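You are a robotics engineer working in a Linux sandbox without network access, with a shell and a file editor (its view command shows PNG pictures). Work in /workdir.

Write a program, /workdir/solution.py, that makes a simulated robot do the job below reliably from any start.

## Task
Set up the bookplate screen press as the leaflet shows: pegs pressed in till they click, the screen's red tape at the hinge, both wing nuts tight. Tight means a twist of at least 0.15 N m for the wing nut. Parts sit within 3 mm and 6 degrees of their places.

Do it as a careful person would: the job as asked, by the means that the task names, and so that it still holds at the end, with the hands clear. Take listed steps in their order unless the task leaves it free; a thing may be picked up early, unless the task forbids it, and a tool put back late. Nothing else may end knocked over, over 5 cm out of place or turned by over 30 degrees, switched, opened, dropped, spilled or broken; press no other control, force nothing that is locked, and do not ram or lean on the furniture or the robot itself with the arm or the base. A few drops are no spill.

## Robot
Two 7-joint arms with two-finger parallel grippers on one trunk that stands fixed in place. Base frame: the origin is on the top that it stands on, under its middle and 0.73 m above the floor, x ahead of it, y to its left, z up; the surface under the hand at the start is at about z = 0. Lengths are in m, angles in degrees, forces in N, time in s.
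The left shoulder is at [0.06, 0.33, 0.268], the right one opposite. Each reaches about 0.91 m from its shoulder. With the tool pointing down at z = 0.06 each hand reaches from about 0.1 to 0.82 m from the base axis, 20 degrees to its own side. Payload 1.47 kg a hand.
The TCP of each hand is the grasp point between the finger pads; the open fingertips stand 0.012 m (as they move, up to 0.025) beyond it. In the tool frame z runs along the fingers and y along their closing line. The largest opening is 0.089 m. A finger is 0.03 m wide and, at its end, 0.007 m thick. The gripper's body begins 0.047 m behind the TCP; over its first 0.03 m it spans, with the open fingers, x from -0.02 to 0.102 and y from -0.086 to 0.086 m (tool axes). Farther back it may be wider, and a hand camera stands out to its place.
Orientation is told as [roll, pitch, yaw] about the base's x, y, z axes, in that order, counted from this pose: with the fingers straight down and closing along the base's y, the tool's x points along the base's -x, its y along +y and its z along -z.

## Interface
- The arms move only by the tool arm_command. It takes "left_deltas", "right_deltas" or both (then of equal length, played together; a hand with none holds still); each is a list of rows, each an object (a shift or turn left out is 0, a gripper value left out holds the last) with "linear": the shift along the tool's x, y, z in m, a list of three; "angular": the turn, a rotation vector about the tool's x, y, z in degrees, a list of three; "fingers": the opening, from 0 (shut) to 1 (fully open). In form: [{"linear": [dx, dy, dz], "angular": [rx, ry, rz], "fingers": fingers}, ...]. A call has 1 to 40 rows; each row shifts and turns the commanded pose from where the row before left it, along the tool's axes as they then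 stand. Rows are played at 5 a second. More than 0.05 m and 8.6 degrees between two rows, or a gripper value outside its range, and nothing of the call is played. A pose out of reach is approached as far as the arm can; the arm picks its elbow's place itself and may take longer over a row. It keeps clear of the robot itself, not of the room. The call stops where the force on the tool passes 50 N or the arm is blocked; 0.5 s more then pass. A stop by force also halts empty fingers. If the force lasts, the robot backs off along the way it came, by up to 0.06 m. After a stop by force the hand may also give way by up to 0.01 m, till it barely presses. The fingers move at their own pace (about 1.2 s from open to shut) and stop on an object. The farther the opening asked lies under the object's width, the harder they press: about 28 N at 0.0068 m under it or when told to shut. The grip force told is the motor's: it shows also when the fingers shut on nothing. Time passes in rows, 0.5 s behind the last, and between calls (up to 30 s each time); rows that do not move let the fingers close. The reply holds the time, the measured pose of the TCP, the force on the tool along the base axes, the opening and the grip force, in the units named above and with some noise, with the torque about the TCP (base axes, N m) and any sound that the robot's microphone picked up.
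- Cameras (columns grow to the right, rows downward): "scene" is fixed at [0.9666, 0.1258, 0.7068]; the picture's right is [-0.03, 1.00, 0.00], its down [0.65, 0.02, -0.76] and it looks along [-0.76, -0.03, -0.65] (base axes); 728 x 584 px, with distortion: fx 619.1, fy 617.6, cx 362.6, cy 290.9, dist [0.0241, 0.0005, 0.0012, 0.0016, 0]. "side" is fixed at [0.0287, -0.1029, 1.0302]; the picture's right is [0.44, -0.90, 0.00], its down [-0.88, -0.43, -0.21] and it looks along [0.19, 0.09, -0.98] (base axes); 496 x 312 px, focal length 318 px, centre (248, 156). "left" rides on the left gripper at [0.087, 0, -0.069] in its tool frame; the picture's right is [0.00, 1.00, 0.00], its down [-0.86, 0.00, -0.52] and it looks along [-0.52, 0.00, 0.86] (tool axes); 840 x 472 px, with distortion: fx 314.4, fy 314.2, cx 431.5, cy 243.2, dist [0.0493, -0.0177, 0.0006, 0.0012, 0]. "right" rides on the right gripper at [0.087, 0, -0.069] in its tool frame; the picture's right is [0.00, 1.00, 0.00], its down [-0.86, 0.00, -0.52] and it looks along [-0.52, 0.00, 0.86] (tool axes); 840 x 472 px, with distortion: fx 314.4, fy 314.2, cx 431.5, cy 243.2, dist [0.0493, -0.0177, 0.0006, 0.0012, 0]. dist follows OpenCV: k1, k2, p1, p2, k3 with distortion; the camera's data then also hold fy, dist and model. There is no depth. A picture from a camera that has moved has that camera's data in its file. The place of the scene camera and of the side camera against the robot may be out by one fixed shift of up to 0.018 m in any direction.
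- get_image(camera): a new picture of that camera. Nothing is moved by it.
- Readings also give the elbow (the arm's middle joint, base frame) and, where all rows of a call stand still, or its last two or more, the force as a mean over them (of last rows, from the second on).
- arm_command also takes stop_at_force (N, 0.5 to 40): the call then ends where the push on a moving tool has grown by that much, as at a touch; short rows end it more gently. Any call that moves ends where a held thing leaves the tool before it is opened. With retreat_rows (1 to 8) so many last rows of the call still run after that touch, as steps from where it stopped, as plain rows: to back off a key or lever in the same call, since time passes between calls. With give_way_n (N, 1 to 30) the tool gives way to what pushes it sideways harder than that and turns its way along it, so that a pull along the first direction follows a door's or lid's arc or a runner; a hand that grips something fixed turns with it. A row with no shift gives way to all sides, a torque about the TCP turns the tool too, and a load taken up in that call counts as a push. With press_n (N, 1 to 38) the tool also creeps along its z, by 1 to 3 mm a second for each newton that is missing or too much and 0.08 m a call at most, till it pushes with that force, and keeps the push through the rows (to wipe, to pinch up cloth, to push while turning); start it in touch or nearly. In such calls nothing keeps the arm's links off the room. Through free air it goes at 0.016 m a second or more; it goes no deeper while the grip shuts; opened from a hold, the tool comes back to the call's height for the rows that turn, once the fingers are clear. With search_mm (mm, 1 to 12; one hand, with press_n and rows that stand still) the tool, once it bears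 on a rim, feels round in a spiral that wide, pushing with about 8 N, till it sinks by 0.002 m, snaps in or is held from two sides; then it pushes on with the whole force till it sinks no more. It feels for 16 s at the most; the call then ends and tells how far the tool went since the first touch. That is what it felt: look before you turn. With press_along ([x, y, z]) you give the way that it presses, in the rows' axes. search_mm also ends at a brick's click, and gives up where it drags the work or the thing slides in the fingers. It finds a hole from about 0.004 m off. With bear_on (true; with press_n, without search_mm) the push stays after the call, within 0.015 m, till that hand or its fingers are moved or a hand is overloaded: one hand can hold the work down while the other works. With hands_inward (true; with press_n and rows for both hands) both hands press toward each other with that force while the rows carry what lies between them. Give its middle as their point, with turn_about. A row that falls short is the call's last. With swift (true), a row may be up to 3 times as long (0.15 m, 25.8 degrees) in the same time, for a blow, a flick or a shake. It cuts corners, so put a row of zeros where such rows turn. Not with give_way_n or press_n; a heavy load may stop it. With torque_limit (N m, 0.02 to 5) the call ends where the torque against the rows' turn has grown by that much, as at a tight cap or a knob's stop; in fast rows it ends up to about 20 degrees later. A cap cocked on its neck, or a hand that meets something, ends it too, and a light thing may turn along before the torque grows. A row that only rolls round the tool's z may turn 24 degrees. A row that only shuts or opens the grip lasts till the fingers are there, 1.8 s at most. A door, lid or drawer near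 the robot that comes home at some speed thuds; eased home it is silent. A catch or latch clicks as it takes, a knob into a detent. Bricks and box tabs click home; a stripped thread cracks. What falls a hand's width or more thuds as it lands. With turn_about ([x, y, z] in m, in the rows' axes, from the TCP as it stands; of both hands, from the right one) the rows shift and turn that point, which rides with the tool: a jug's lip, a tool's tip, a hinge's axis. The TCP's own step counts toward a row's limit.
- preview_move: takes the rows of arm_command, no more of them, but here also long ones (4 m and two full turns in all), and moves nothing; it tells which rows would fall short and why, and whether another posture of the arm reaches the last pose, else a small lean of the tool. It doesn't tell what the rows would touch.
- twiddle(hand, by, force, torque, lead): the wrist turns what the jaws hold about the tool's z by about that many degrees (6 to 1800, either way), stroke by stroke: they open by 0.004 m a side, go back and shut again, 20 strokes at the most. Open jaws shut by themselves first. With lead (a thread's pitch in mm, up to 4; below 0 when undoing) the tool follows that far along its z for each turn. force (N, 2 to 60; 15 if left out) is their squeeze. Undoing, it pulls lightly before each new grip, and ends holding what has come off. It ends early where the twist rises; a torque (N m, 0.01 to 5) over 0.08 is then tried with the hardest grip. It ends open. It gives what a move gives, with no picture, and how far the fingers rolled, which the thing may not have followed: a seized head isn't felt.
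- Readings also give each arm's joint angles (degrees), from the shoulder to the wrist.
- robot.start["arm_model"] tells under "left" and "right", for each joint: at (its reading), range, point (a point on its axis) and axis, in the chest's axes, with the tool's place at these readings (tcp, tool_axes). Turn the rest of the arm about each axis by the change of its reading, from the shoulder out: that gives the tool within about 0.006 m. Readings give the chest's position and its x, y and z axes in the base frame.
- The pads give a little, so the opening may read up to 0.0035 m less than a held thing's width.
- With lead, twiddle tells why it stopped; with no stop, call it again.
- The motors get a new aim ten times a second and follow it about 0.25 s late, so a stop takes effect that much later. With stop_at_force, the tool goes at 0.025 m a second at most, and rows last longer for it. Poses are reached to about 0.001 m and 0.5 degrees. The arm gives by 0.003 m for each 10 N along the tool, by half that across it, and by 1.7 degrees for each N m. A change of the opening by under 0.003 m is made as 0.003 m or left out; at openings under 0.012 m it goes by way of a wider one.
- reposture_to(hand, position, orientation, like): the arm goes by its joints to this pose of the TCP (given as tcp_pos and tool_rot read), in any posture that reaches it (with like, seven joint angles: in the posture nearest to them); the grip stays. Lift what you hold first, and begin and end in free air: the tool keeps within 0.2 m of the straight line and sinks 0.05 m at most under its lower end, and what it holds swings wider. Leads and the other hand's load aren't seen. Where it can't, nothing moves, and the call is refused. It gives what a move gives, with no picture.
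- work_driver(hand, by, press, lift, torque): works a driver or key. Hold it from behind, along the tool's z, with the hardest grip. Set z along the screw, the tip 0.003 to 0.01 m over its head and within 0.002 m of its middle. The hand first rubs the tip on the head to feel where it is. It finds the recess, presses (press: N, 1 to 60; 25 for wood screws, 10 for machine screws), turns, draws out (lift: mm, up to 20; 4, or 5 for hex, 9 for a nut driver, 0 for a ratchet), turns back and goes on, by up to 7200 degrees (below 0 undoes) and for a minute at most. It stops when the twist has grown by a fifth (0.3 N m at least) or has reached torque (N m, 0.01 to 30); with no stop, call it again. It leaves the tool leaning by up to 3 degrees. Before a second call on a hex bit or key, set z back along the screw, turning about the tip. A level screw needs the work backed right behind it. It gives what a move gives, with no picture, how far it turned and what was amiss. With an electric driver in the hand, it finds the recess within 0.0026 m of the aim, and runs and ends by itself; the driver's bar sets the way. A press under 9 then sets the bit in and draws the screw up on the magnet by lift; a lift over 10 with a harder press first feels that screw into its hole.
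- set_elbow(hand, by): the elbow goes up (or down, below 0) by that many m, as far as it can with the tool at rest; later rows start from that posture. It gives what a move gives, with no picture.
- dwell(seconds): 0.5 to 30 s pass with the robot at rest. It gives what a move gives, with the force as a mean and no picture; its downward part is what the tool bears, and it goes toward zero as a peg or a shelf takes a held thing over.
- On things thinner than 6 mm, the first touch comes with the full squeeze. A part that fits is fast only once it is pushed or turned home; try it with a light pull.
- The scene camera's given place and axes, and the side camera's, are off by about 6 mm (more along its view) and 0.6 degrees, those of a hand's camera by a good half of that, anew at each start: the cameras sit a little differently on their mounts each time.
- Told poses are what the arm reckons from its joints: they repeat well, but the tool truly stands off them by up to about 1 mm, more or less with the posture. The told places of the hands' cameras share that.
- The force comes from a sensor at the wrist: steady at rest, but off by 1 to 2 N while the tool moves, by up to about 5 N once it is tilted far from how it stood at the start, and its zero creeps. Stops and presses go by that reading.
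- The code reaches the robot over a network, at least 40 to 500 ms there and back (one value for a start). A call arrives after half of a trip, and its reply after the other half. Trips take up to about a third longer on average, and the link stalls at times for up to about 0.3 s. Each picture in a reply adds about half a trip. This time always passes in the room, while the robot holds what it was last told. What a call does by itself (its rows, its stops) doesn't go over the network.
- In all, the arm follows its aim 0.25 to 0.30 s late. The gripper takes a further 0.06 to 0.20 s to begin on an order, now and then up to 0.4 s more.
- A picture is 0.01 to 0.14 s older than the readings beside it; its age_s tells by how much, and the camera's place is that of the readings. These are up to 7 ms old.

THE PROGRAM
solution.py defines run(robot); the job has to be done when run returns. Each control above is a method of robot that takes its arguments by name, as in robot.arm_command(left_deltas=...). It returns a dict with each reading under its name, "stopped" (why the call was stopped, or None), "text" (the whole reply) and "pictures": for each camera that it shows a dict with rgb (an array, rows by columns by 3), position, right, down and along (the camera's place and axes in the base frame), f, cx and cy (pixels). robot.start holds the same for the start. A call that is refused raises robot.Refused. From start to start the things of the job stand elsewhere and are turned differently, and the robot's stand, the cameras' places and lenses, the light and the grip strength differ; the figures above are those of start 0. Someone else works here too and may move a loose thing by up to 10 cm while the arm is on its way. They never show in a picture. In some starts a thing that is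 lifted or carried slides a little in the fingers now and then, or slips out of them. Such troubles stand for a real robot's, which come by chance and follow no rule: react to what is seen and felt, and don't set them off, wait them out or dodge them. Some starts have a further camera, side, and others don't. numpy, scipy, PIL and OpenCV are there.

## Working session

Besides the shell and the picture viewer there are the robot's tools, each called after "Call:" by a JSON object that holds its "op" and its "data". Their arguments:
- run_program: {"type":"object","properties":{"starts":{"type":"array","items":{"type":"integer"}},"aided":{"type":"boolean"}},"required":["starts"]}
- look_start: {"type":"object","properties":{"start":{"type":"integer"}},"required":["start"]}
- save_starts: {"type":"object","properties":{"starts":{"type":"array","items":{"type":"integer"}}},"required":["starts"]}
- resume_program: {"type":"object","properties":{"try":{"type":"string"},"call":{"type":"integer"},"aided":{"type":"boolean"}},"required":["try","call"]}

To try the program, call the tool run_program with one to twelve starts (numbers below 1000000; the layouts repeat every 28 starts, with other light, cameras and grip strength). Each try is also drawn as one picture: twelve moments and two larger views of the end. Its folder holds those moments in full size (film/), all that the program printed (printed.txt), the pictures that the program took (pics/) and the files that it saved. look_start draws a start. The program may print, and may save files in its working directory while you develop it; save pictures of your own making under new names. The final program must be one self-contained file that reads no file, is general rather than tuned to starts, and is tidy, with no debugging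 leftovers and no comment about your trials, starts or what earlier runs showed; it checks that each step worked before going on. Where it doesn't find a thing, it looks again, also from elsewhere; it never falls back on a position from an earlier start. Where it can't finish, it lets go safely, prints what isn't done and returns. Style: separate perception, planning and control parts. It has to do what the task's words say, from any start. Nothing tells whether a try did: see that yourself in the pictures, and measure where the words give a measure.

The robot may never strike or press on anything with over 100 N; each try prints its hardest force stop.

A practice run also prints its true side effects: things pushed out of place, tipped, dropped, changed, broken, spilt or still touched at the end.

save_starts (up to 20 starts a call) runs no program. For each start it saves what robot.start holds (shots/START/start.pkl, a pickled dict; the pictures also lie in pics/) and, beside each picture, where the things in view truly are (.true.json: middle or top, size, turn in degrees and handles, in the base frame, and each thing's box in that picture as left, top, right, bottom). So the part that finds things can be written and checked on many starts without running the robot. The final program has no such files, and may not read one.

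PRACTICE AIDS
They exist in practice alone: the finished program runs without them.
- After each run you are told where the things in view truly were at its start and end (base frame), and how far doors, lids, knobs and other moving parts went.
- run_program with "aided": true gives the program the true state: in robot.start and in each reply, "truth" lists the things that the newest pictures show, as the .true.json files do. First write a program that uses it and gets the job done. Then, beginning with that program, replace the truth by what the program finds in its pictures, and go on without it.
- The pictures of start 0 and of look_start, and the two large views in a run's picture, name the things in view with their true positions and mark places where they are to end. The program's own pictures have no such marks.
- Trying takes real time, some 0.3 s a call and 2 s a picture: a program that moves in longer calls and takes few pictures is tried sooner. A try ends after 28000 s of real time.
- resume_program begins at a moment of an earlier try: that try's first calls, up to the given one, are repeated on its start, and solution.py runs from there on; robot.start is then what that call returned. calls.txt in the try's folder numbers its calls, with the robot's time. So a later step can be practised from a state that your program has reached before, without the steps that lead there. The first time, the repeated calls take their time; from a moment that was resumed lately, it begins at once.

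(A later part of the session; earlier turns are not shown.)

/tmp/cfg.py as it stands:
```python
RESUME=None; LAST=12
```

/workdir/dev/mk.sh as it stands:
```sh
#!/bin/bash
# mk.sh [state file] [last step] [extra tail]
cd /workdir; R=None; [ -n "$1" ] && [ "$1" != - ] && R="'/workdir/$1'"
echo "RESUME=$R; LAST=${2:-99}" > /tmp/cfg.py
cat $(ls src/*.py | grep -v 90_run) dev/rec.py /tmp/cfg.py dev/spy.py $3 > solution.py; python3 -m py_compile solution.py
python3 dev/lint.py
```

View /workdir/runs/051_start322/film.png

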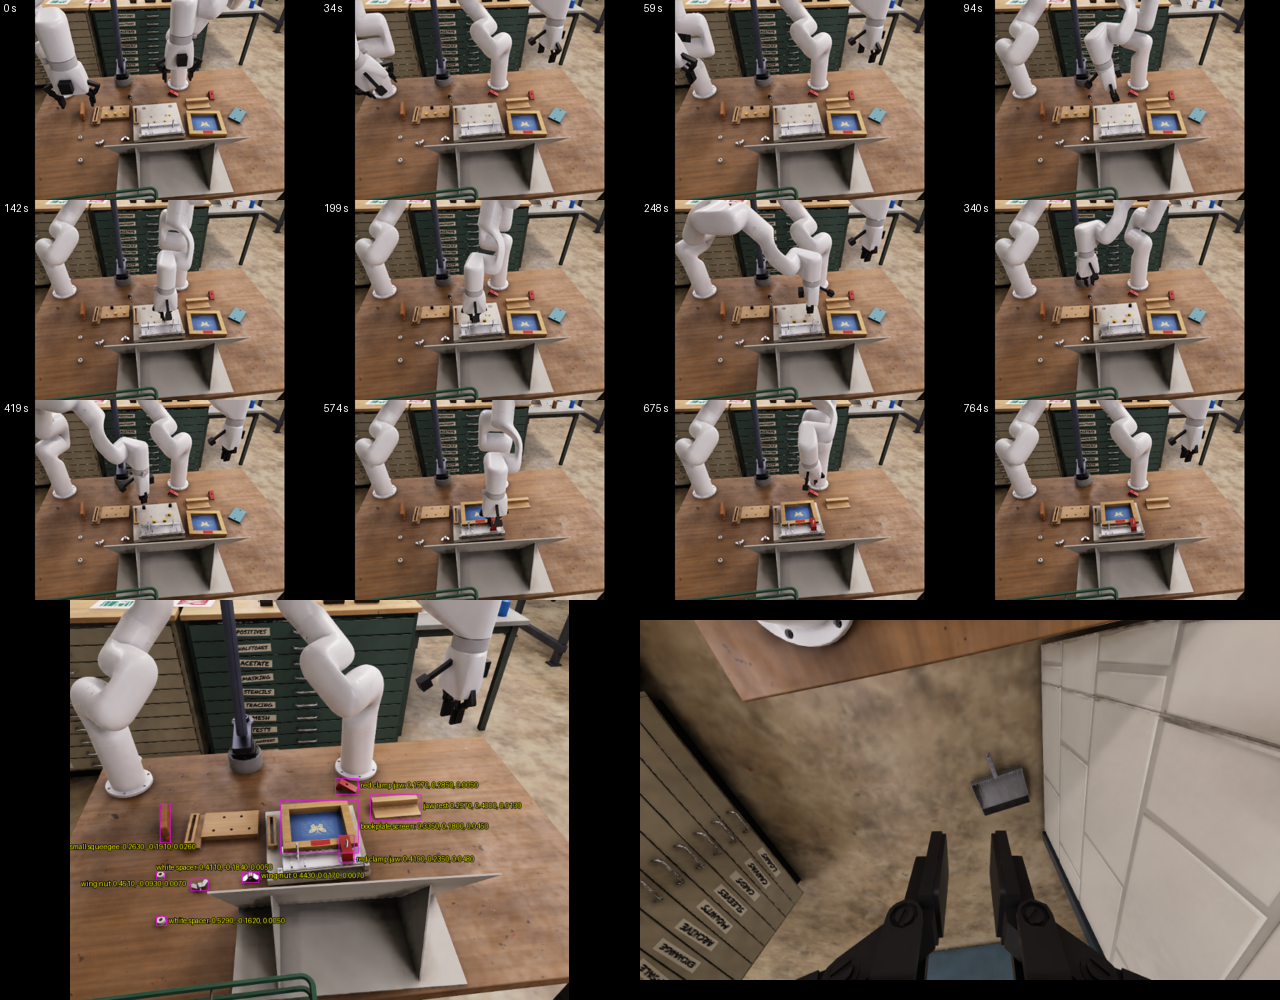

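```bash
cd /workdir && cat src/32_choice.py
```

```text
STAND_OFF = 45 * MM
LIFT = 16 * MM
HOVER = 10 * MM
HANDOVER_GAP = 9 * MM
DEAREST = 3.0


def raised(pose, height):
    return shift(z=height) @ pose


def backed(tool, distance):
    return tool @ shift(z=-distance)


def way_out(tool):
    """The poses through which a part is lifted: straight up, then back along the fingers."""
    return [raised(tool, LIFT), backed(raised(tool, LIFT), STAND_OFF - LIFT)]


def load_skin(load):
    """Points on a held part, in the tool frame."""
    shape = load.kind.shape
    dabs = [dabs[:, 0] for dabs in shape.dabs.values()]
    return transform(load.pose, np.vstack([shape.corners, *dabs]))


def all_round(kind, choices):
    """Some grasps in each of the turns that leave a kind of thing looking the same."""
    return [replace(grasp, tips=twin @ grasp.tips) for grasp in choices for twin in kind.twins]


def from_above(tool):
    """Whether the fingers point down well enough, and close level enough, to work on a table."""
    return tool[2, 2] < -0.45 and abs(tool[2, 1]) < 0.3


def nominal_load(kind, grasp):
    return Load(kind, invert(grasp.tool), grasp.width)


def seating_tools(load, seat):
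    """The tool poses with which a held part sits in a seat."""
    return [seat @ twin @ invert(load.pose) for twin in load.kind.twins]


def nearest(poses, pose):
    """Of some poses, the one that is turned least from another."""
    return max(poses, key=lambda other: np.trace(other[:3, :3].T @ pose[:3, :3]))


@dataclass
class Plan:
    """A tool pose that was chosen for one arm.

    A pick also has its grasp, and tells whether the other hand is to take the thing over and
    whether there is room to draw it back along the fingers.
    """
    side: str
    tool: np.ndarray
    joints: np.ndarray
    opening: float
    cost: float
    grasp: Grasp = None
    passed_on: bool = False
    draws_back: bool = True


def cheapest_of(plans):
    return min(filter(None, plans), key=lambda plan: plan.cost, default=None)


class Planner:
    """Chooses tool poses for one arm: easy to reach and with room round the hand.

    Poses near the shunned ones, which have failed before, count as dearer.
    """

    def __init__(self, side, kinematics, blocks, shunned=()):
        self.side, self.kinematics, self.shunned = side, kinematics, shunned
        self.for_links, self.for_load = Obstacles(blocks), Obstacles(blocks + kinematics.column())
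        self.for_hand = Obstacles(self.for_load.blocks + kinematics.keep_out())
        self.mast = Obstacles(MAST)

    def crowding(self, way, joints, opening):
        """Zero where the arm has plenty of room along some poses, infinite where it has none.

        The joints are those of the first and the last pose.
        """
        fingers, body = hand_skin(opening)
        if any(self.for_hand.clearance(transform(pose, fingers), enough=2 * MM) < 0.8 * MM
               for pose in way):
            return np.inf
        links = self.kinematics.link_spheres(joints)
        room = min(self.for_links.clearance(links, Kinematics.LINK_RADIUS + 10 * MM),
                   *[self.for_hand.clearance(transform(pose, body)) for pose in way])
        if room < 4 * MM:
            return np.inf
        beside = self.for_hand.clearance(transform(raised(way[0], 5 * MM), fingers), enough=7 * MM)
        berth = min(self.mast.clearance(transform(way[0], body), enough=65 * MM) - 20 * MM,
                    self.mast.clearance(links, Kinematics.LINK_RADIUS))
        return (max(0, 1 - beside / (7 * MM)) + max(0, 1 - room / (25 * MM))
                + 0.7 * np.clip((45 * MM - berth) / (15 * MM), 0, 1))

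    def cheapest(self, ways, openings, costs=0.0, limit=np.inf, allowed=lambda tool, grasp: True,
                 choices=None):
        """The best of some ways, each a list of poses of which the first is the goal, or None.

        Of a way's openings the first is the best; the others are for lack of room. The choices
        are the grasps that belong to the ways.
        """
        if not len(ways):
            return None
        ways, openings = np.array(ways), np.minimum(MAX_OPENING, openings).round(3)
        openings = np.broadcast_to(openings, (len(ways), openings.shape[-1]))
        joints, reached = self.kinematics.solve(ways[:, 0])
        ends, also_reached = self.kinematics.solve(ways[:, -1], joints)
        strains = np.maximum(self.kinematics.strain(joints), self.kinematics.strain(ends))
        costs = np.where(reached & also_reached & (strains < 1), costs + 1.5 * strains, np.inf)
        for failed in self.shunned:
            costs += [2 * close(way[0], failed, 20 * MM, 12) for way in ways]
        best = None
        for k in np.argsort(costs):
            if costs[k] >= limit:
                break
            tool, grasp = ways[k, 0], choices and choices[k]
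            for rank, opening in enumerate(openings[k] if allowed(tool, grasp) else ()):
                cost = (costs[k] + 0.3 * rank ** 2
                        + self.crowding(ways[k], [joints[k], ends[k]], opening))
                if cost < limit:
                    best, limit = Plan(self.side, tool, joints[k], opening, cost, grasp), cost
                if cost < costs[k] + 0.4:
                    break
        return best

    def sight(self, target, distance, yaw, lean):
        """A pose from which the camera has a free view of a point, if possible the one asked."""
        def unhidden(tool, _):
            eye = transform(tool, CAMERA_SEAT)
            points = level_grid(target + (0, 0, 10 * MM), 12 * MM, 12 * MM).reshape(-1, 3)
            return not any(block.hides(points, eye).any() and block.distance(target) > 8 * MM
                           for block in self.for_load.blocks)

        swerves = list(itertools.product(range(-160, 181, 20), (0, -15, 15, 30)))
        ways = [[sight_pose(target, distance, yaw + round_by, lean + lean_by)]
                for round_by, lean_by in swerves]
        return self.cheapest(ways, [MAX_OPENING], np.abs(swerves).sum(1) / 150, allowed=unhidden)

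    def pick(self, thing, choices, limit=np.inf, near=None, to_lift=True):
        """The best way to apply one of some grasps to a thing, if need be near a tool pose."""
        def has_room(tool, stage):
            lifted = points + (way_out(tool)[stage] - tool)[:3, 3]
            return self.for_load.clearance(lifted, enough=4 * MM) > needed

        def takes_it_alone(tool, grasp):
            widths = (grasp.width + np.arange(0, grasp.slack + MM, 10 * MM)).round(3)
            swept = transform(raised(tool, 2.5 * MM), np.vstack([hand_skin(width)[0]
                                                                 for width in widths]))
            return self.for_hand.clearance(swept, enough=2 * MM) > 0.8 * MM and has_room(tool, 0)

        pose, points = thing.level_pose, load_skin(thing)
        beside = self.for_load.clearance(points + 4 * MM * UP, enough=4 * MM)
        needed = np.clip(beside - 0.7 * MM, -2 * MM, 3 * MM) if to_lift else -np.inf
        choices = [grasp for grasp in choices if from_above(tool := pose @ grasp.tool)
                   and (near is None or close(tool, near, 12 * MM, 12))]
        ways = [[backed(tool, STAND_OFF * share) for share in (0, 0.4, 1)] + way_out(tool)
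                for tool in (pose @ grasp.tool for grasp in choices)]
        openings = [grasp.width + grasp.slack + np.array([14, 7, 4]) * MM for grasp in choices]
        plan = self.cheapest(ways, openings, np.array([grasp.cost for grasp in choices]), limit,
                             takes_it_alone, choices)
        return plan and replace(plan, draws_back=has_room(plan.tool, 1))

    def put(self, load, seat):
        """The best way to set a held part into a seat."""
        ways = [[raised(tool, (load.kind.rims[0] + HOVER) * share) for share in (0, 0.5, 1)]
                for tool in seating_tools(load, seat)]
        return self.cheapest(ways, load.width + np.array([8, 4]) * MM)

    def set_down(self, load, like, places, costs):
        """The best way to lay a held part on one of some places, the same way up as in a pose."""
        shape = load.kind.shape
        rest = shift(*-transform(like, shape.middle)[:2],
                     -transform(like, shape.corners)[:, 2].min()) @ like
        tool = rest @ invert(load.pose)
        lowest = transform(tool, np.vstack(finger_boxes(load.width + 7 * MM))).min(0)[2]
        tools = [shift(*place) @ turn("z", yaw) @ raised(tool, max(MM, 1.5 * MM - lowest))
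                 for place in places for yaw in range(0, 360, 30)]
        return self.cheapest([[tool, *way_out(tool)] for tool in tools],
                             load.width + np.array([14, 7]) * MM, np.repeat(costs, 12))

    def screw(self, nut):
        """The tool pose halfway through a stroke of half a turn on a nut; the camera faces out."""
        away = nut[:3, 3] - self.kinematics.base
        tool = (shift(*nut[:3, 3]) @ turn("z", 180 + np.degrees(np.arctan2(away[1], away[0])))
                @ NUT_GRIP.tool)
        way = [tool @ turn("z", angle) for angle in (0, -45, 45, -90, 90)]
        return self.cheapest([way], [WING_ROOM])


def hands_fit(giver_opening, taker, taker_opening):
    """The room between two hands at a handover; taker is one tool's pose in the other's frame."""
    giver = Obstacles([Block.around(np.eye(4), corners)
                       for corners in finger_boxes(giver_opening) + HAND_BOXES])
    fingers, body = hand_skin(taker_opening)
    return min(min(giver.clearance(transform(backed(taker, back), fingers)),
                   giver.clearance(transform(backed(taker, back), body)) - 8 * MM)
               for back in (0, 15 * MM, STAND_OFF))


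def plan_handover(giver, taker, load, seat):
    """Plans for two arms by which a held part passes to a grasp that can seat it, or None."""
    options = []
    for grasp in (grasp for grasp in load.kind.puts if slant(grasp.tips) < 20):
        put = taker.put(nominal_load(load.kind, grasp), seat)
        for twin in load.kind.twins if put else ():
            other = load.pose @ twin @ grasp.tool
            if np.abs(other[:3, 1]).max() > 0.992:
                room = hands_fit(load.width + HANDOVER_GAP, other, grasp.width + HANDOVER_GAP)
                blind = other[2, 0] < -0.5
                if room > MM:
                    options.append((put.cost + grasp.cost + blind - min(room / (10 * MM), 0.5),
                                    other, grasp))
    best, least = None, np.inf
    for cost, other, grasp in sorted(options, key=lambda option: option[0])[:4]:
        give, take = meeting(giver, taker, load, other, grasp)
        if give and (total := cost + give.cost + take.cost) < least:
            best, least = (give, replace(take, grasp=grasp, cost=total)), total
    return best


def meeting(giver, taker, load, other, grasp):
    """Where two hands best meet, both slanting down, with the taker at a pose on the giver."""
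    across = np.array([0, 0, 1]) - other[:3, 2]
    up = -np.array([0, 0, 1]) - other[:3, 2]
    up = up if np.linalg.norm(up) > 0.3 else np.array([1.0, 0, 0])
    axes = np.array([across, np.cross(up, across), np.cross(across, np.cross(up, across))])
    frame = rigid((axes / np.linalg.norm(axes, axis=1, keepdims=True)).T,
                  transform(load.pose, load.kind.shape.middle))
    toward = 90 * np.sign(taker.kinematics.base[1])
    tools = np.array([shift(x, y, z) @ turn("z", toward + yaw) @ turn("x", roll) @ invert(frame)
                      for x in (0.2, 0.26, 0.32) for y in (-0.08, 0, 0.08) for z in (0.11, 0.15)
                      for yaw in (-50, -25, 0, 25, 50) for roll in (-25, 0, 25)])
    costs = tools[:, 2, 3]
    for planner, poses in ((giver, tools), (taker, tools @ other)):
        joints, reached = planner.kinematics.solve(poses)
        costs = costs + np.where(reached, planner.kinematics.strain(joints), np.inf)
    best, least = (None, None), 2.5
    for tool in tools[np.argsort(costs)[:40]]:
        plans = [planner.cheapest([[pose, backed(pose, 2 * STAND_OFF)]],
                                  [width + HANDOVER_GAP], limit=min(least, 1.5))
                 for planner, pose, width in ((giver, tool, load.width),
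                                              (taker, tool @ other, grasp.width))]
        if all(plans) and (cost := sum(plan.cost for plan in plans)) < least:
            best, least = plans, cost
        if least < 0.4:
            break
    return best


def plan_fetch(planners, thing, seat):
    """The pick with which a thing can be brought to a seat, by one hand if possible, or None."""
    kind, best, least = thing.kind, None, DEAREST
    for grasp in sorted(kind.puts, key=lambda grasp: grasp.cost):
        for planner in planners:
            pick = planner.pick(thing, all_round(kind, [grasp]), least)
            put = pick and planner.put(nominal_load(kind, grasp), seat)
            if put and pick.cost + put.cost < least:
                best, least = pick, pick.cost + put.cost
    if best:
        return best
    for grasp in kind.takes:
        for planner, other in (planners, planners[::-1]):
            pick = planner.pick(thing, all_round(kind, [grasp]), least)
            passing = pick and plan_handover(planner, other, nominal_load(kind, grasp), seat)
            if passing and pick.cost + passing[1].cost < least:
                best, least = replace(pick, passed_on=True), pick.cost + passing[1].cost
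    return best


def snug(grasp, shape):
    """A grasp centred on and sized to the piece of a shape between its pads, or None.

    It costs the more, the more the shutting fingers would turn that piece.
    """
    points = transform(invert(grasp.tips), np.vstack([shape.points, shape.corners]))
    points = points[(np.abs(points[:, 0]) < PAD_HALF_WIDTH + 2 * MM) & (points[:, 2] < 2 * MM)]
    if not len(points) or np.ptp(points, axis=0).min() < 6 * MM:
        return None
    askew = np.radians(np.arange(-40, 41, 10))
    width = np.ptp(points[:, :2] @ [np.sin(askew), np.cos(askew)], axis=0).min()
    low, high = points[:, 1].min(), points[:, 1].max()
    tips, slack = grasp.tips @ shift(y=(low + high) / 2), high - low - width + MM
    return Grasp(tips, width, grasp.cost + slack / (3 * MM), slack)


def loose_grasps(thing):
    """Grasps from all round that will do for moving a thing, though they may turn it a little."""
    shape, pose, rough = thing.kind.shape, thing.level_pose, []
    corners = transform(pose, shape.corners)
    heights = np.maximum(corners[:, 2].min() + 1.3 * MM, corners[:, 2].max() - np.r_[30, 20] * MM)
    along = heading(pose, np.argmax(np.ptp(shape.corners, axis=0) * np.hypot(*pose[:2, :3])))
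    sides = np.ptp(transform(turn("z", -along), corners), axis=0)[:2] / MM
    end = np.clip(max(sides) / 2 - 8, 0, 18)
    leans = LEANS + (-37, 37, -45, 45, -60, 60)
    for height, skew in itertools.product(heights[:1 + (np.ptp(heights) > 4 * MM)],
                                          range(-90, 90, 15)):
        base = shift(*thing.middle[:2], height) @ turn("z", along + skew)
        span = np.ptp(transform(invert(base), corners)[:, 1]) / MM
        places = [(0, leans), (10, [0]), (15, [0])]
        places += [(end, leans), (1.6 * end, LEANS)] if end and not skew else []
        for offset, its_leans in places:
            cost = span / min(sides) - 1 + offset / min(30, max(sides)) + (height > heights[0]) / 2
            for place in {-offset, offset}:
                rough += grasps(invert(pose) @ base @ at(place), span, its_leans, BOTH_WAYS, cost)
    return [grasp for grasp in filter(None, (snug(grasp, shape) for grasp in rough))
            if grasp.width + grasp.slack < MAX_OPENING - 6 * MM]


def rightings(thing):
    """The turns that tip a thing toward upright if none of its grasps suits the way it lies."""
    kind, pose = thing.kind, thing.level_pose
    if any(from_above(tool := pose @ grasp.tool) and slant(tool) < 40
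           for grasp in all_round(kind, [*kind.puts, *kind.takes])):
        return [np.eye(4)]
    upside_down = pose[2, 2] < -0.7
    axis = pose[:3, 0] * (1, 1, 0) if upside_down else np.cross(pose[:3, 2], UP)
    tip = min(np.arccos(pose[2, 2]), np.radians(75)) * axis / np.linalg.norm(axis)
    return [nudge(np.r_[0, 0, 0, way * tip])
            for way in ((1, -1) if upside_down or kind is SPACER else (1,))]


def easiest(turns, tool):
    """Of some turns, the one that leaves a tool pointing down best."""
    return min(turns, key=lambda tip: (tip @ tool)[2, 2])


def plan_shift(planners, thing):
    """The best pick with which a thing can be moved to another place on the table, or None.

    Grasps with which it can be righted on the way come first.
    """
    turns, pose, choices = rightings(thing), thing.level_pose, []
    for grasp in [*all_round(thing.kind, thing.kind.puts), *loose_grasps(thing)]:
        tipped = easiest(turns, pose @ grasp.tool) @ pose
        tool = tipped @ grasp.tool
        room = (transform(tool, np.vstack(HAND_BOXES))[:, 2].min()
                - transform(tipped, thing.kind.shape.corners)[:, 2].min())
        effort = (slant(tool) / 50) ** 2 if from_above(tool) and room > 5 * MM else 4
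        choices.append(replace(grasp, cost=grasp.cost + effort))
    return cheapest_of(planner.pick(thing, choices) for planner in planners)


def free_places(planners, bench, kind, shun):
    """Roomy places on the table within easy reach of both arms, away from a point, with costs."""
    grid, blocks = bench.grid, bench.blocks() + bench.walls
    blocks += [block for planner in planners for block in planner.kinematics.column()]
    room = np.min([block.distance(grid + (0, 0, height)) for block in blocks
                   for height in (5 * MM, 90 * MM)], axis=0)
    room = np.minimum(room, bench.inset(grid)) - kind.shape.radius
    reaches = np.array([np.linalg.norm((grid - planner.kinematics.base)[:, :2], axis=1)
                        for planner in planners])
    costs = (2 * np.maximum(0, 1 - room / (55 * MM)) + 10 * np.maximum(0, 0.27 - reaches.min(0))
             + 2 * np.maximum(0, reaches.max(0) - 0.6) + 3 * np.maximum(0, reaches.min(0) - 0.5))
    away = np.linalg.norm((grid - shun)[:, :2], axis=1) - kind.shape.radius
    fit = (room > 12 * MM) & (away > 40 * MM)
    order = np.flatnonzero(fit)[np.argsort(costs[fit])][:30]
    return grid[order], costs[order]


def probe_offsets(radius):
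    """Small shifts round a middle, the middle first, with which to feel for a hole."""
    angles = np.radians([0, 180, 60, 240, 120, 300])
    return [np.zeros(2), *(radius * np.c_[np.cos(angles), np.sin(angles)])]
```

```bash
cd /workdir && cat src/30_planning.py; cat dev/world.py; cat dev/t_why.py; cat dev/t_reach.py | head -50
```

```text
# ======================================================================================
# Planning
# ======================================================================================

def skin(corners, spacing):
    """Points spread over the surface of the box around some corners."""
    ticks = [np.linspace(a, b, int(np.ceil((b - a) / spacing)) + 1)
             for a, b in zip(corners.min(0), corners.max(0))]
    grid = np.stack(np.meshgrid(*ticks, indexing="ij"), -1)
    inner = np.zeros(grid.shape[:3], bool)
    inner[1:-1, 1:-1, 1:-1] = True
    return grid[~inner]


@lru_cache(maxsize=None)
def hand_skin(opening, coarse=False):
    """Points on the fingers and on the rest of the hand, in the tool frame."""
    fingers, scale = finger_boxes(opening), 2.5 * MM if coarse else MM
    return (np.vstack([skin(corners, 5 * scale) for corners in fingers[:4]]),
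            np.vstack([skin(corners, 8 * scale) for corners in fingers[4:]]
                      + [skin(corners, 16 * MM) for corners in HAND_BOXES]))


class Obstacles:
    """Blocks stacked into arrays, so that the distance to all of them is quickly found."""

    def __init__(self, blocks):
        self.blocks = blocks
        self.poses, self.halves, self.radii = (np.array([getattr(block, name) for block in blocks])
                                               for name in ("pose", "half", "radius"))

    def _distances(self, points, chosen):
        local = (points - self.poses[chosen, None, :3, 3]) @ self.poses[chosen, :3, :3]
        excess = np.abs(local) - self.halves[chosen, None]
        outside = np.linalg.norm(np.maximum(excess, 0), axis=2)
        return (outside + np.minimum(excess.max(2), 0)).min(1) - self.radii[chosen]

    def clearance(self, points, radius=0.0, enough=0.05):
        """The least distance from some spheres to the blocks, capped at what is enough."""
        points = points.reshape(-1, 3)
        middle = (points.min(0) + points.max(0)) / 2
        spread = np.linalg.norm(points - middle, axis=1).max() + radius + enough
        near = self._distances(middle, slice(None)) < spread
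        return float((self._distances(points, near) - radius).min(initial=enough))


class Kinematics:
    """One arm's joints: forward and inverse, for many postures at once."""
    LINK_RADIUS = 55 * MM
    BERTH = 35 * MM     # how far the robot keeps one arm from the other

    def __init__(self, start, side):
        model = start["arm_model"][side]
        chest = rigid(np.array(start["chest axes"]).T, start["chest position"])
        self.zero = np.array(model["at"], float)
        self.low, self.high = np.array(model["range"], float).T
        self.points = transform(chest, model["point"])
        self.axes = np.array(model["axis"]) @ chest[:3, :3].T
        self.axes /= np.linalg.norm(self.axes, axis=1, keepdims=True)
        axes = Rotation.from_matrix(np.array(model["tool_axes"]).T).as_matrix()
        self.tool = chest @ rigid(axes, model["tcp"])
        self.base = self.points[0]
        self.sense = np.sign(self.axes[0, 2])

    def forward(self, joints):
        """Tool poses, and each joint's point and axis, for rows of joint angles."""
        angles = np.radians(np.atleast_2d(joints) - self.zero)
        chain = np.tile(np.eye(4), (len(angles), 1, 1))
        points, axes = np.empty((2, len(angles), 7, 3))
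        for k, (point, axis) in enumerate(zip(self.points, self.axes)):
            points[:, k] = chain[:, :3, :3] @ point + chain[:, :3, 3]
            axes[:, k] = chain[:, :3, :3] @ axis
            cross, angle = np.cross(np.eye(3), axis), angles[:, k, None, None]
            link = np.tile(np.eye(4), (len(angles), 1, 1))
            link[:, :3, :3] += np.sin(angle) * cross + (1 - np.cos(angle)) * (cross @ cross)
            link[:, :3, 3] = point - link[:, :3, :3] @ point
            chain = chain @ link
        return chain @ self.tool, points, axes

    def solve(self, targets, seed=None):
        """Elbow-up postures for tool poses, and whether each reaches its pose."""
        targets = np.reshape(targets, (-1, 4, 4))
        joints = self._guess(targets) if seed is None else np.broadcast_to(seed, (len(targets), 7))
        free = np.array([1, 1, 0.1, 1, 1, 1, 1])
        for _ in range(30):
            tools, points, axes = self.forward(joints)
            spin = targets[:, :3, :3] @ tools[:, :3, :3].transpose(0, 2, 1)
            error = np.c_[targets[:, :3, 3] - tools[:, :3, 3],
                          0.3 * Rotation.from_matrix(spin).as_rotvec()]
            reached = np.linalg.norm(error, axis=1) < 0.5 * MM
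            if reached.all():
                break
            levers = np.cross(axes, tools[:, None, :3, 3] - points)
            slopes = np.concatenate([levers, 0.3 * axes], axis=2) * free[:, None]
            normal = slopes.transpose(0, 2, 1) @ slopes + 1e-4 * np.eye(6)
            step = np.degrees(slopes @ np.linalg.solve(normal, error[..., None]))[..., 0] * free
            step /= np.maximum(1, np.abs(step).max(1, keepdims=True) / 20)
            joints = joints + step
            if seed is None:
                joints[:, 6] = (joints[:, 6] + 180) % 360 - 180
            joints[:, :6] = np.clip(joints[:, :6], self.low[:6], self.high[:6])
        return joints, reached

    def bearing(self, points):
        """The angle of the first joint that faces each point."""
        away = points - self.base
        return self.sense * np.degrees(np.arctan2(away[..., 1], away[..., 0]))

    def _guess(self, targets):
        joints = np.tile([0.0, -10, 0, 135, 0, 55, 0], (len(targets), 1))
        joints[:, 0] = self.bearing(targets[:, :3, 3] - 0.22 * targets[:, :3, 2])
        tools, _, axes = self.forward(joints)
        spin = tools[:, :3, :3].transpose(0, 2, 1) @ targets[:, :3, :3]
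        twist = np.arctan2(spin[:, 1, 0] - spin[:, 0, 1], spin[:, 0, 0] + spin[:, 1, 1])
        joints[:, 6] = np.degrees(twist) * np.sign((axes[:, 6] * tools[:, :3, 2]).sum(1))
        return joints

    def strain(self, joints):
        """Zero for an easy posture; one and more near a joint's end or a singular posture."""
        joints = np.atleast_2d(joints)
        easy = np.array([(-120, 120), (-60, 55), (-40, 40), (60, 160), (-70, 70), (30, 110),
                         (-140, 140)])
        hard = np.array([(-170, 170), (-100, 90), (-100, 100), (20, 177), (-130, 130), (10, 160),
                         (-168, 168)])
        share = (joints[..., None] - easy) / (hard - easy)
        off_axis = np.linalg.norm((self.forward(joints)[1][:, 5] - self.base)[:, :2], axis=1)
        return np.maximum(share.max((1, 2)), (0.11 - off_axis) / 0.04).clip(0) ** 2

    def link_spheres(self, joints):
        """Middles of the spheres that fill the upper arm, the forearm and the wrist."""
        _, points, _ = self.forward(joints)
        shares = np.linspace(0, 1, 7)[:, None]
        return np.concatenate([points[:, a, None] * (1 - shares) + points[:, b, None] * shares
                               for a, b in ((1, 3), (3, 4), (4, 6))], axis=1)

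    def blocks(self, joints, tool, opening, berth=0.0):
        """The whole arm as an obstacle, with a berth round its foot and links."""
        radii = self.LINK_RADIUS + 5 * MM + berth * np.repeat([1.6, 1, 1], 7)
        return (self.column(berth)
                + [Block(shift(*middle), np.zeros(3), radius)
                   for middle, radius in zip(self.link_spheres(joints)[0], radii)]
                + [Block.around(tool, corners) for corners in HAND_BOXES + finger_boxes(opening)])

    def column(self, berth=0.0):
        """The fixed foot of the arm."""
        foot = shift(*self.base[:2])
        return [Block.around(foot, box((0, 0), (0, 0), (0, 170)), 48 * MM + berth),
                Block.around(foot, box((0, 0), (0, 0), (220, 280)), 68 * MM + 1.6 * berth),
                Block.around(foot, box((0, 0), (0, 0), (-80, -50)), 78 * MM),
                Block.around(foot, box((-100, -40), (-30, 30), (0, 70)))]

    def keep_out(self):
        """Where round its foot and round the mast the robot refuses to put the hand."""
        foot = shift(*self.base[:2])
        return [Block.around(foot, box((12, 12), (0, 0), (0, 55)), 67 * MM),
                Block.around(foot, box((12, 12), (0, 0), (55, 85)), 73 * MM),
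                Block.around(foot, box((0, 0), (0, 0), (85, 220)), 63 * MM),
                Block.around(foot, box((-100, -40), (-30, 30), (0, 70)), 22 * MM),
                Block.around(np.eye(4), box((0, 0), (0, 0), (0, 35)), 54 * MM)]


class Router:
    """Finds a clear way between two postures, high enough to pass over unseen things.

    A way is a list of postures between which all joints turn evenly.
    """
    MARGIN, CRUISE = 15 * MM, 75 * MM
    WEIGHTS = np.array([1, 1, 1, 0.8, 0.5, 0.5, 0.3])

    def __init__(self, kinematics, blocks, points, start, goal):
        self.kinematics, self.points, self.ends = kinematics, points, np.array([start, goal])
        self.for_links = Obstacles(blocks)
        self.for_hand = Obstacles(blocks + kinematics.column() + kinematics.keep_out())
        self.end_tools = kinematics.forward(self.ends)[0]
        self.end_rooms = np.array([*map(self._room, self.end_tools,
                                        kinematics.link_spheres(self.ends))])
        self.margin, self.most_strain = self.MARGIN, max(1.0, *kinematics.strain(self.ends))

    @classmethod
    def swing(cls, a, b):
        """How far apart two postures are; the joints near the hand count for less."""
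        return (np.abs(b - a) * cls.WEIGHTS).max(-1)

    def _room(self, tool, spheres):
        return min(self.for_hand.clearance(transform(tool, self.points), enough=self.MARGIN),
                   self.for_links.clearance(spheres, Kinematics.LINK_RADIUS, self.MARGIN))

    def _lowest(self, tools):
        return (tools[:, 2, :3] @ self.points.T).min(1) + tools[:, 2, 3]

    def _clear(self, a, b):
        """Whether a stretch is clear; near an end of the way it may be as tight and low as that."""
        postures = np.linspace(b, a, int(self.swing(a, b) / 2) + 1, endpoint=False)
        tools = self.kinematics.forward(postures)[0]
        from_ends = tools[:, None, :3, 3] - self.end_tools[:, :3, 3]
        climb = self._lowest(self.end_tools) - 13 * MM + np.linalg.norm(from_ends[..., :2], axis=2)
        if ((self._lowest(tools) < np.minimum(self.CRUISE, climb.min(1))).any()
                or self.kinematics.strain(postures).max() > self.most_strain + 0.01):
            return False
        needed = self.end_rooms - 2 * MM + 0.05 * np.linalg.norm(from_ends, axis=2)
        needed = np.minimum(self.margin, needed.min(1))
        spheres = self.kinematics.link_spheres(postures)
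        return all(self._room(tools[k], spheres[k]) >= needed[k]
                   for k in sorted(range(len(tools)), key=lambda k: k % 5))

    def route(self):
        """The way, or None."""
        for ways, self.margin in itertools.product((self._over_the_top, self._by_trees),
                                                   (self.MARGIN, 0.6 * self.MARGIN)):
            for way in ways():
                if all(map(self._clear, way, way[1:])):
                    return self._shortened(way)
        return None

    def _over_the_top(self):
        yield list(self.ends)
        for height in (0.13, 0.17, 0.22, 0.28):
            tools = self.end_tools.copy()
            tools[:, 2, 3] = np.maximum(tools[:, 2, 3], height)
            tops, reached = self.kinematics.solve(tools, self.ends)
            yield [self.ends[0], *tops[reached], self.ends[1]]

    def _by_trees(self):
        """Grows a tree of clear stretches from each end; yields a way where the two meet."""
        def closest(tree, posture):
            return tree[self.swing(np.array([way[-1] for way in tree]), posture).argmin()]

        random, trees = np.random.default_rng(0), [[[end]] for end in self.ends]
        for side in (0, 1) * 1000:
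            target = (np.average(self.ends, axis=0, weights=random.random(2))
                      + random.normal(size=7) * (30, 25, 10, 25, 25, 25, 40))
            way = closest(trees[side], target)
            share = min(1, random.uniform(2, 20) / self.swing(way[-1], target))
            step = way[-1] + share * (target - way[-1])
            if self._clear(way[-1], step):
                trees[side].append([*way, step])
                other = closest(trees[1 - side], step)
                if self._clear(step, other[-1]):
                    yield [*way, step, *other[::-1]][::1 - 2 * side]

    def _shortened(self, way):
        """A way without the stops that can be left out."""
        if len(way) < 3:
            return way
        skip = next((k for k in range(len(way) - 1, 1, -1) if self._clear(way[0], way[k])), 1)
        return [way[0], *self._shortened(way[skip:])]


def sight_pose(target, distance, yaw, lean):
    """The tool pose that shows a point in the free part of the picture.

    The line of sight has the given compass direction and leans that far from the vertical.
    """
    return (shift(*target) @ turn("z", yaw) @ turn("y", -lean) @ shift(z=distance)
            @ turn("y", 20) @ DOWN @ shift(*-CAMERA_SEAT))
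exec(open('/workdir/dev/lib2.py').read())
import truth,time
KN={'yellow':YELLOW_PEG,'black':BLACK_PEG,'platen':PLATEN,'screen':SCREEN,'clamp':JAW,'spacer':SPACER,'wing':NUT,'squeegee':SQUEEGEE,'rack':RACK,'jaw rest':JAW_REST}
def tpose(t):
    K=[K for k,K in KN.items() if k in t['name']]
    if not K: return None
    K=K[0]; y=t['yaw']; tl=t['tilt']
    if K in(RACK,JAW_REST): return Thing(K,shift(*t['centre'][:2])@turn('z',y))
    if K is JAW: R=turn('z',y+90)@turn('y',-tl); rest=at(z={23:12.8,0:26}.get(tl,15))@R
    elif tl>45: rest=turn('z',y+(270 if 'peg' in K.name else 90 if tl==90 else 270))@K.rests[2 if K is NUT else 1]
    else: rest=turn('z',y+90)@K.rests[0]
    m=transform(rest,K.shape.middle); return Thing(K,shift(t['centre'][0]-m[0],t['centre'][1]-m[1])@rest)
PIV={16:(.457,.13)}
def world(s):
    T=truth.load(s); H=[t for t in T if 'hinge' in t['name']]; B=shift(*H[0]['pivot'][:2]) if H else shift(*PIV[s]); L=[t for t in T if t['name']=='leaflet']
    b=Bench(-.42); b.set_board(B); b.leaflet=leaflet_blocks(shift(L[0]['centre'][0]-.095,L[0]['centre'][1])@turn('z',L[0]['yaw']+90) if L else B@at(70))
    for t in [t for t in T if 'press' not in t['name']]:
        th=tpose(t) if 'yaw' in t else None
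        if th and not any(o.kind is th.kind and np.linalg.norm(o.middle-th.middle)<.005 for o in b.loose): b.loose.append(th)
    return b
exec(open('/workdir/dev/world.py').read())
def name(b,blk,K):
    for nm,L in [('mast',MAST),('leaf',b.leaflet),('wall',b.walls),('table',[TABLE])]:
        if any(blk is x for x in L): return nm
    for nm,L in [('col'+h,K[h].column()) for h in K]+[('press',b.press_blocks())]+[(t.kind.name,t.blocks) for t in b.loose]:
        if any(np.allclose(blk.pose,x.pose) for x in L): return nm
def why(s,x,y):
    b=world(s); st=start(s); K={h:Kinematics(st,h) for h in('left','right')}
    th=min(b.loose,key=lambda t:np.hypot(t.middle[0]*1e3-x,t.middle[1]*1e3-y)); 
    b.loose=[t for t in b.loose if t is th or not t.kind.seats or STEPS.index(t.kind)>=STEPS.index(th.kind)]
    print('==',s,th.kind.name,th.middle*1e3,'head',heading(th.pose,2 if slant(th.pose)>45 else 0).__round__(),'board',b.board[:2,3]*1e3)
    for h,o in(('left','right'),('right','left')):
        P=Planner(h,K[h],b.blocks(th)+b.walls+[TABLE]+K[o].column()); out=[]
        for g in list(th.kind.puts)+list(th.kind.takes):
            for tw in th.kind.twins:
                T=th.pose@tw@g.tool
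                if not(T[2,2]<-.64 and abs(T[2,1])<.15): continue
                q,ok=K[h].solve(T)
                if not ok[0]: out.append('ik'); continue
                sr=K[h].strain(q)[0]; f,bd=hand_skin(g.width+.007); m=lambda pts,bl,r=0:min((float(B.distance(pts).min())-r,name(b,B,K)) for B in sorted(bl,key=lambda B:B.distance(pts).min())[:1])
                c=[m(transform(T,f),P.with_column),m(transform(T,bd),P.with_column),m(K[h].link_spheres(q)[0],P.blocks,.055)]
                out.append('s%.1f'%sr+''.join(' %s:%s%.0f'%(k,n,v*1e3) for k,(v,n),lim in zip('fbl',c,(.0008,.004,.004)) if v<lim))
        print('  ',h,' | '.join(out[:14]))
for a in sys.argv[1:]: why(*map(int,a.split(',')))
# share of random poses near the bases / mast from which a thing can be picked
exec(open('/workdir/dev/world.py').read())
b=world(0); b.loose=[]; st=start(0); K={h:Kinematics(st,h) for h in('left','right')}; O={'left':'right','right':'left'}
PK={h:shift(.2,sg*.52,.26)@turn('z',sg*100)@DOWN for h,sg in(('left',1),('right',-1))}
PB={h:K[h].blocks(K[h].solve(PK[h])[0][0],PK[h],.089,Kinematics.BERTH) for h in K}
P=[Planner(h,K[h],b.blocks()+b.walls+[TABLE]+PB[O[h]]) for h in K]; rnd=np.random.default_rng(0)
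for kn,ri in eval(sys.argv[1]):
    kind=globals()[kn]; rest=kind.rests[ri]; rest=shift(*-transform(rest,kind.shape.middle)[:2])@rest
    for c,rs,As in (((.06,.33),(88,95,102,110,120),range(-120,121,30)),((0,0),(65,75,85),range(-90,91,30))):
        print(kn,ri,c,end=': ')
        for r in rs:
            print(r,''.join(str(sum(bool(plan_shift(P,Thing(kind,shift(*c)@turn('z',a)@at(r)@turn('z',rnd.uniform(0,360))@rest))) for _ in range(2))) for a in As),end='  ',flush=True)
        print()
```

```bash
cd /workdir && cat src/40_control.py; cat dev/lib3.py
```

```text
# ======================================================================================
# Control
# ======================================================================================

class Hand:
    """One arm with its gripper and camera. It keeps track of its aim, the commanded pose."""
    ROW_SHIFT, ROW_TURN, CALL_ROWS = 40 * MM, 8.0, 40
    HOP = 40.0
    STIFFNESS = 2 / MM
    TWIST_GIVE = 1.7
    TOUCH = 8.0

    def __init__(self, robot, side):
        self.robot, self.side, self.sign = robot, side, 1 if side == "left" else -1
        self.kinematics, self.camera = Kinematics(robot.start, side), Camera()
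        self.reply, self.load, self.tare, self.twist_tare = robot.start, None, np.zeros(3), 0.0
        self.aim = self.pose
        self.park = shift(0.2, self.sign * 0.52, 0.26) @ turn("z", self.sign * 100) @ DOWN
        self.parked_blocks = self.kinematics.blocks(self.kinematics.solve(self.park)[0][0],
                                                    self.park, MAX_OPENING, Kinematics.BERTH)

    # ---- Readings

    def _reading(self, name):
        return np.array(self.reply[f"{self.side}_{name}"], float)

    @property
    def pose(self):
        rotation = Rotation.from_euler("xyz", self._reading("tool_rot"), degrees=True).as_matrix()
        return rigid(rotation, self._reading("tcp_pos")) @ DOWN

    @property
    def joints(self):
        return self._reading("joint angles")

    @property
    def opening(self):
        return float(self._reading("grip_width"))

    @property
    def force(self):
        return self._reading("force") - self.tare

    @property
    def twist(self):
        return float(self._reading("moment")[2]) - self.twist_tare

    @property
    def clicked(self):
        return "snap" in str(self.reply.get("heard"))

    def blocks(self, berth=0.0):
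        return self.kinematics.blocks(self.joints, self.pose, self.opening, berth)

    def load_blocks(self):
        return self.load.kind.shape.blocks(self.pose @ self.load.pose) if self.load else []

    def holds(self, grasp):
        """Whether the fingers have stopped on a grasp's thing; with slack, it may have turned."""
        least = grasp.width / 3 if grasp.slack else max(grasp.width / 2, grasp.width - 4 * MM)
        return least < self.opening < grasp.width + grasp.slack + 2.5 * MM

    @property
    def has_lost_load(self):
        return self.opening < min(self.load.width / 2, 10 * MM)

    @property
    def load_dangles(self):
        """Whether the screen has tipped down between the pads, which forces them apart."""
        return bool(self.load) and self.load.kind is SCREEN and (
            self.opening > self.load.width + 1.2 * MM)

    def check_load(self):
        if self.has_lost_load:
            raise Trouble(f"the {self.load.kind.name} slipped out of the fingers")

    # ---- Free moves

    def _send(self, rows, **options):
        self.reply = self.robot.arm_command(**{f"{self.side}_deltas": rows}, **options)

    def follow(self, poses, step=ROW_SHIFT, twist=ROW_TURN, **options):
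        """Moves through some poses; tells whether nothing stopped the hand."""
        marks = [self.aim]
        for goal in poses:
            start, (distance, angle) = marks[-1], gap(marks[-1], goal)
            count = max(1, int(np.ceil(max(distance / step, angle / twist) - 1e-6)))
            marks += [blend(start, goal, (k + 1) / count) for k in range(count)]
        rows = [dict(zip(("linear", "angular"), (part.tolist() for part in difference(a, b))))
                for a, b in zip(marks, marks[1:])]
        for first in range(0, len(rows), self.CALL_ROWS):
            self._send(rows[first:first + self.CALL_ROWS], **options)
            if self.reply["stopped"] or any("out of reach" in key for key in self.reply):
                self.aim = self.pose
                return False
        self.aim = poses[-1]
        return True

    def move(self, *poses, **options):
        """Moves through some poses, and makes sure of it."""
        if not self.follow(poses, **options):
            self._check_arrival(poses[-1])

    def _check_arrival(self, goal):
        if self.reply["stopped"]:
            if self.load:
                self.check_load()
            raise Trouble(f"the {self.side} hand was {self.reply['stopped']}")
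        if not close(self.pose, goal, 4 * MM, 3):
            self.aim = self.pose
            raise Trouble(f"the {self.side} hand did not reach its goal")

    def sweep(self, way, goal):
        """Goes along a way of postures to a goal pose, in short hops."""
        hops = np.vstack([np.linspace(a, b, int(Router.swing(a, b) / self.HOP) + 2)[1:]
                          for a, b in zip(way, way[1:])])
        poses = [*self.kinematics.forward(hops)[0][:-1], goal]
        for start, joints, pose in zip([way[0], *hops], hops, poses):
            if self.load_dangles:
                raise Trouble("the screen has tipped in the fingers")
            self._hop(start, joints, pose)
        self.settle(1.5 * MM)

    def _hop(self, start, joints, pose):
        """Goes from one posture to another by the joints; in close quarters, by rows instead."""
        angles = Rotation.from_matrix((pose @ DOWN)[:3, :3]).as_euler("xyz", degrees=True)
        try:
            self.reply = self.robot.reposture_to(hand=self.side, position=pose[:3, 3].tolist(),
                                                 orientation=angles.tolist(), like=joints.tolist())
        except self.robot.Refused:
            self.move(*self.kinematics.forward(np.linspace(start, joints, 9)[1:-1])[0], pose)
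        else:
            self.aim = self.pose if self.reply["stopped"] else pose
            self._check_arrival(pose)

    def settle(self, tolerance=0.8 * MM):
        """Corrects what the tool is off its aim in free air."""
        goal = self.aim
        for _ in range(3):
            distance, angle = gap(self.pose, goal)
            if distance < tolerance and angle < 0.5:
                break
            self.aim = blend(goal, self.pose, 1.0 if distance > 1.5 * MM else 0.6)
            self.move(goal)
            self.aim = goal

    def grip(self, opening):
        if abs(opening - self.opening) > 1.5 * MM:
            self._send([{"fingers": float(np.clip(opening / MAX_OPENING, 0, 1))}])

    def rest(self):
        """Comes to rest in free air and takes what the wrist then bears as no force."""
        self.reply = self.robot.dwell(seconds=0.5)
        self.tare, self.twist_tare = self._reading("force"), self._reading("moment")[2]

    def look(self, others):
        self.rest()
        picture = self.robot.get_image(camera=self.side)["pictures"][self.side]
        return View(picture, self.pose, self.opening, self.camera,
                    [*others, *self.kinematics.column()])

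    # ---- Moves that expect a touch

    def advance(self, goal):
        """Goes straight to a pose unless it touches something; returns how far it fell short."""
        if self.follow([goal], step=5 * MM, stop_at_force=self.TOUCH):
            return 0.0
        return gap(self.pose, goal)[0]

    def take(self, tool, grasp, name):
        """Goes the last way to a tool pose and shuts the fingers on the thing there."""
        opening = self.opening
        self.move(backed(tool, min(STAND_OFF, gap(self.pose, tool)[0])))
        short = self.advance(backed(tool, 8 * MM))
        if not short:
            self.settle(1.0 * MM)
            short = self.advance(tool)
        if short > 2.5 * MM:
            raise Trouble(f"the fingers were held up on their way to the {name}")
        self.grip(0)
        if not self.holds(grasp):
            self.grip(opening)
            raise Trouble(f"the fingers did not close on the {name}")

    def let_go(self, opening):
        """Takes the push off what the fingers hold, opens them and rises clear."""
        self.load = None
        self.relax()
        self.grip(opening)
        self.move(raised(self.aim, 10 * MM), step=5 * MM)
        self.move(raised(self.aim, STAND_OFF - 10 * MM))

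    def lower(self, goal, limit):
        """Steps down onto a pose till a force or a click stops it; returns its height over it.

        In free air the tool is kept over the goal; in touch it gives way to side forces, and goes
        against the outward creep of an arm that pushes down.
        """
        inward = (self.kinematics.base - goal[:3, 3])[:2]
        inward /= np.linalg.norm(inward)
        for _ in range(70):
            force, miss = self.force, (goal - self.pose)[:3, 3]
            if force[2] > limit or miss[2] > 5 * MM:
                break
            if np.linalg.norm(force) < 1.2:
                drop, side = 2 * MM, 0.5 * miss[:2] * (np.linalg.norm(miss[:2]) > 0.4 * MM)
            else:
                drop, side = 1.2 * MM, 0.7 * force[:2] / self.STIFFNESS
                side += 0.5 * drop * inward * (force[2] > 2)
            self.move(shift(*side, -drop) @ self.aim)
            if self.clicked:
                break
        return self.pose[2, 3] - goal[2, 3]

    def relax(self, push=1.0):
        """Gives way till only a light push downward is left."""
        for _ in range(4):
            excess = self.force - (0, 0, push)
            if np.linalg.norm(excess * (0.5, 0.5, 1)) < 1.8:
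                break
            drift = self.pose[:3, 3] - self.aim[:3, 3]
            share = 1 - push / max(push, self.force[2])
            step = share * drift if self.force[2] > 5 else excess * (0.2 * MM, 0.2 * MM, 0.4 * MM)
            self.move(shift(*step) @ self.aim)

    def slide(self, direction, limit):
        """Slides a held part by small steps till it meets a force; tells whether it did."""
        self.relax()
        for _ in range(14):
            self.move(shift(*0.6 * MM * direction) @ self.aim)
            if -self.force @ direction > limit:
                return True
        return False

    def roll(self, angle, lead, torque):
        """Turns a nut along its thread; tells whether it met the torque on the way."""
        self.follow([self.aim @ shift(z=lead * part / 360) @ turn("z", part)
                     for part in (angle / 2, angle)], twist=18, torque_limit=torque)
        if self.reply["stopped"] and "torque" not in self.reply["stopped"]:
            raise Trouble(f"the {self.side} hand was stopped ({self.reply['stopped']})")
        return bool(self.reply["stopped"])

    def regrip(self, angle, opening):
        """Opens the fingers, rolls by an angle and shuts them again."""
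        self.relax()
        self.grip(opening)
        self.move(self.aim @ turn("z", angle / 2), self.aim @ turn("z", angle), twist=23)
        self.grip(0)

    def wrench(self, angle, torque):
        """Turns a nut on by small steps, up to an angle; tells whether it took the torque."""
        for _ in range(int(angle / 4)):
            if self.twist < torque:
                self.move(self.aim @ turn("z", 4))
        twist = self.twist
        self.move(self.aim @ turn("z", -self.TWIST_GIVE * twist))
        return twist >= torque


class Rig:
    """Both arms among the things on the bench; while one works, the other is parked."""

    def __init__(self, robot):
        self.hands = {side: Hand(robot, side) for side in ("left", "right")}
        self.bench = Bench(min(-0.42, self.hands["right"].pose[1, 3] - 0.14))
        self.shunned = []

    def other(self, hand):
        return self.hands["right" if hand.side == "left" else "left"]

    def surroundings(self, but=None):
        return self.bench.blocks(but) + self.bench.walls + [TABLE]

    def planner(self, hand, but=None, also=()):
        blocks = [*self.surroundings(but), *self.other(hand).parked_blocks, *also]
        return Planner(hand.side, hand.kinematics, blocks, self.shunned)

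    def planners(self, but=None, also=()):
        return [self.planner(hand, but, also) for hand in self.hands.values()]

    @contextmanager
    def risking(self, tool):
        """Shuns a tool pose from now on if what is done with it fails."""
        self.shunned.append(tool)
        yield
        self.shunned.pop()

    def handiest(self, plans):
        """The cheapest of some plans if the way there is counted, too."""
        return min(filter(None, plans), default=None,
                   key=lambda plan: plan.cost + gap(self.hands[plan.side].pose, plan.tool)[0])

    def move(self, hand, goal, joints=None):
        """Brings a hand to a pose by a clear way, with the other hand staying where it is."""
        other = self.other(hand)
        blocks = self.surroundings() + other.blocks(Kinematics.BERTH) + other.load_blocks()
        points = np.vstack([*hand_skin(round(hand.opening, 3), coarse=True),
                            *([load_skin(hand.load)] if hand.load else [])])
        posture = hand.kinematics.solve(goal, joints)[0][0]
        way = Router(hand.kinematics, blocks, points, hand.joints, posture).route()
        if way is None:
            raise Trouble(f"there is no clear way for the {hand.side} hand")
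        hand.sweep(way, goal)

    def park(self, hand):
        if gap(hand.pose, hand.park)[0] > 10 * MM:
            self.move(hand, hand.park)

    def travel(self, hand, goal, joints=None):
        self.park(self.other(hand))
        self.move(hand, goal, joints)

    def look(self, hand):
        return hand.look(self.other(hand).blocks())

    def approach(self, plan):
        """Brings the opened fingers before a planned grasp; returns the picture from there."""
        hand = self.hands[plan.side]
        with self.risking(plan.tool):
            self.travel(hand, backed(plan.tool, STAND_OFF), plan.joints)
        hand.grip(plan.opening)
        return self.look(hand)

    def measure_load(self, hand, height_known=False):
        """Measures how a hand holds its load; returns the picture.

        If the load seems to have slid, it is seen once more against another background.
        """
        views = [self.look(hand)]
        hand.check_load()
        pose = fit_load(views, hand.load, height_known)
        if not close(pose, hand.load.pose, 2.5 * MM, 4):
            aim = hand.aim
            hand.advance(raised(aim, 20 * MM))
            views.append(self.look(hand))
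            hand.move(aim)
            pose = fit_load(views, hand.load, height_known)
        hand.load.pose = pose
        return views[0]

    def view_of(self, target, distance, yaw, lean, hands=None):
        """A picture of a point from about the given direction, or None if no hand can take it."""
        hands = hands or [hand for hand in self.hands.values() if not hand.load]
        plan = self.handiest([self.planner(hand).sight(target, distance, yaw, lean)
                              for hand in hands])
        if plan is None:
            return None
        hand = self.hands[plan.side]
        with self.risking(plan.tool):
            self.travel(hand, plan.tool, plan.joints)
        return self.look(hand)
exec(open('/workdir/dev/lib2.py').read())
import subprocess,time
exec(open('/workdir/dev/spy.py').read())
def last(): return '/workdir/'+subprocess.check_output('/workdir/dev/last.sh').decode().strip().replace('/workdir/','')
class FakeRobot:
    Refused=KeyError
    def __init__(s,st): s.start=st
def restore(d,k):
    st=pickle.load(open(f'{d}/state{k}.pkl','rb')); job=Job(FakeRobot({**start(int(d.split('start')[-1])%28),**st['start']})); load_state(job,st); return job
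class Pics:
    def __init__(s,d,job): s.d=d; s.log=[p for f in sorted(glob.glob(d+'/log*.pkl')) for p in pickle.load(open(f,'rb'))]; s.job=job
    def __getitem__(s,i):
        p=dict(s.log[i]); h=p['hand']; r=p['read']; p['rgb']=cv2.imdecode(p.pop('png'),1); H=s.job.rig.hands[h]; O=s.job.rig.other(H); H.reply=O.reply=r
        v=View(p,H.pose,H.opening,H.camera,O.blocks()+H.kinematics.column()); v.read=r; v.tag=p['tag']; v.side=h; v.truth=p.get('truth'); v.n=p['n']; return v
def near(b,x,y): return min(b.loose,key=lambda t:np.hypot(t.middle[0]*1e3-x,t.middle[1]*1e3-y))
```

```bash
cd /workdir && dev/mk.sh - 9 | tail -3
```

```text
undefined enters in top
undefined leaves in top
no attribute part.tolist 2145
```

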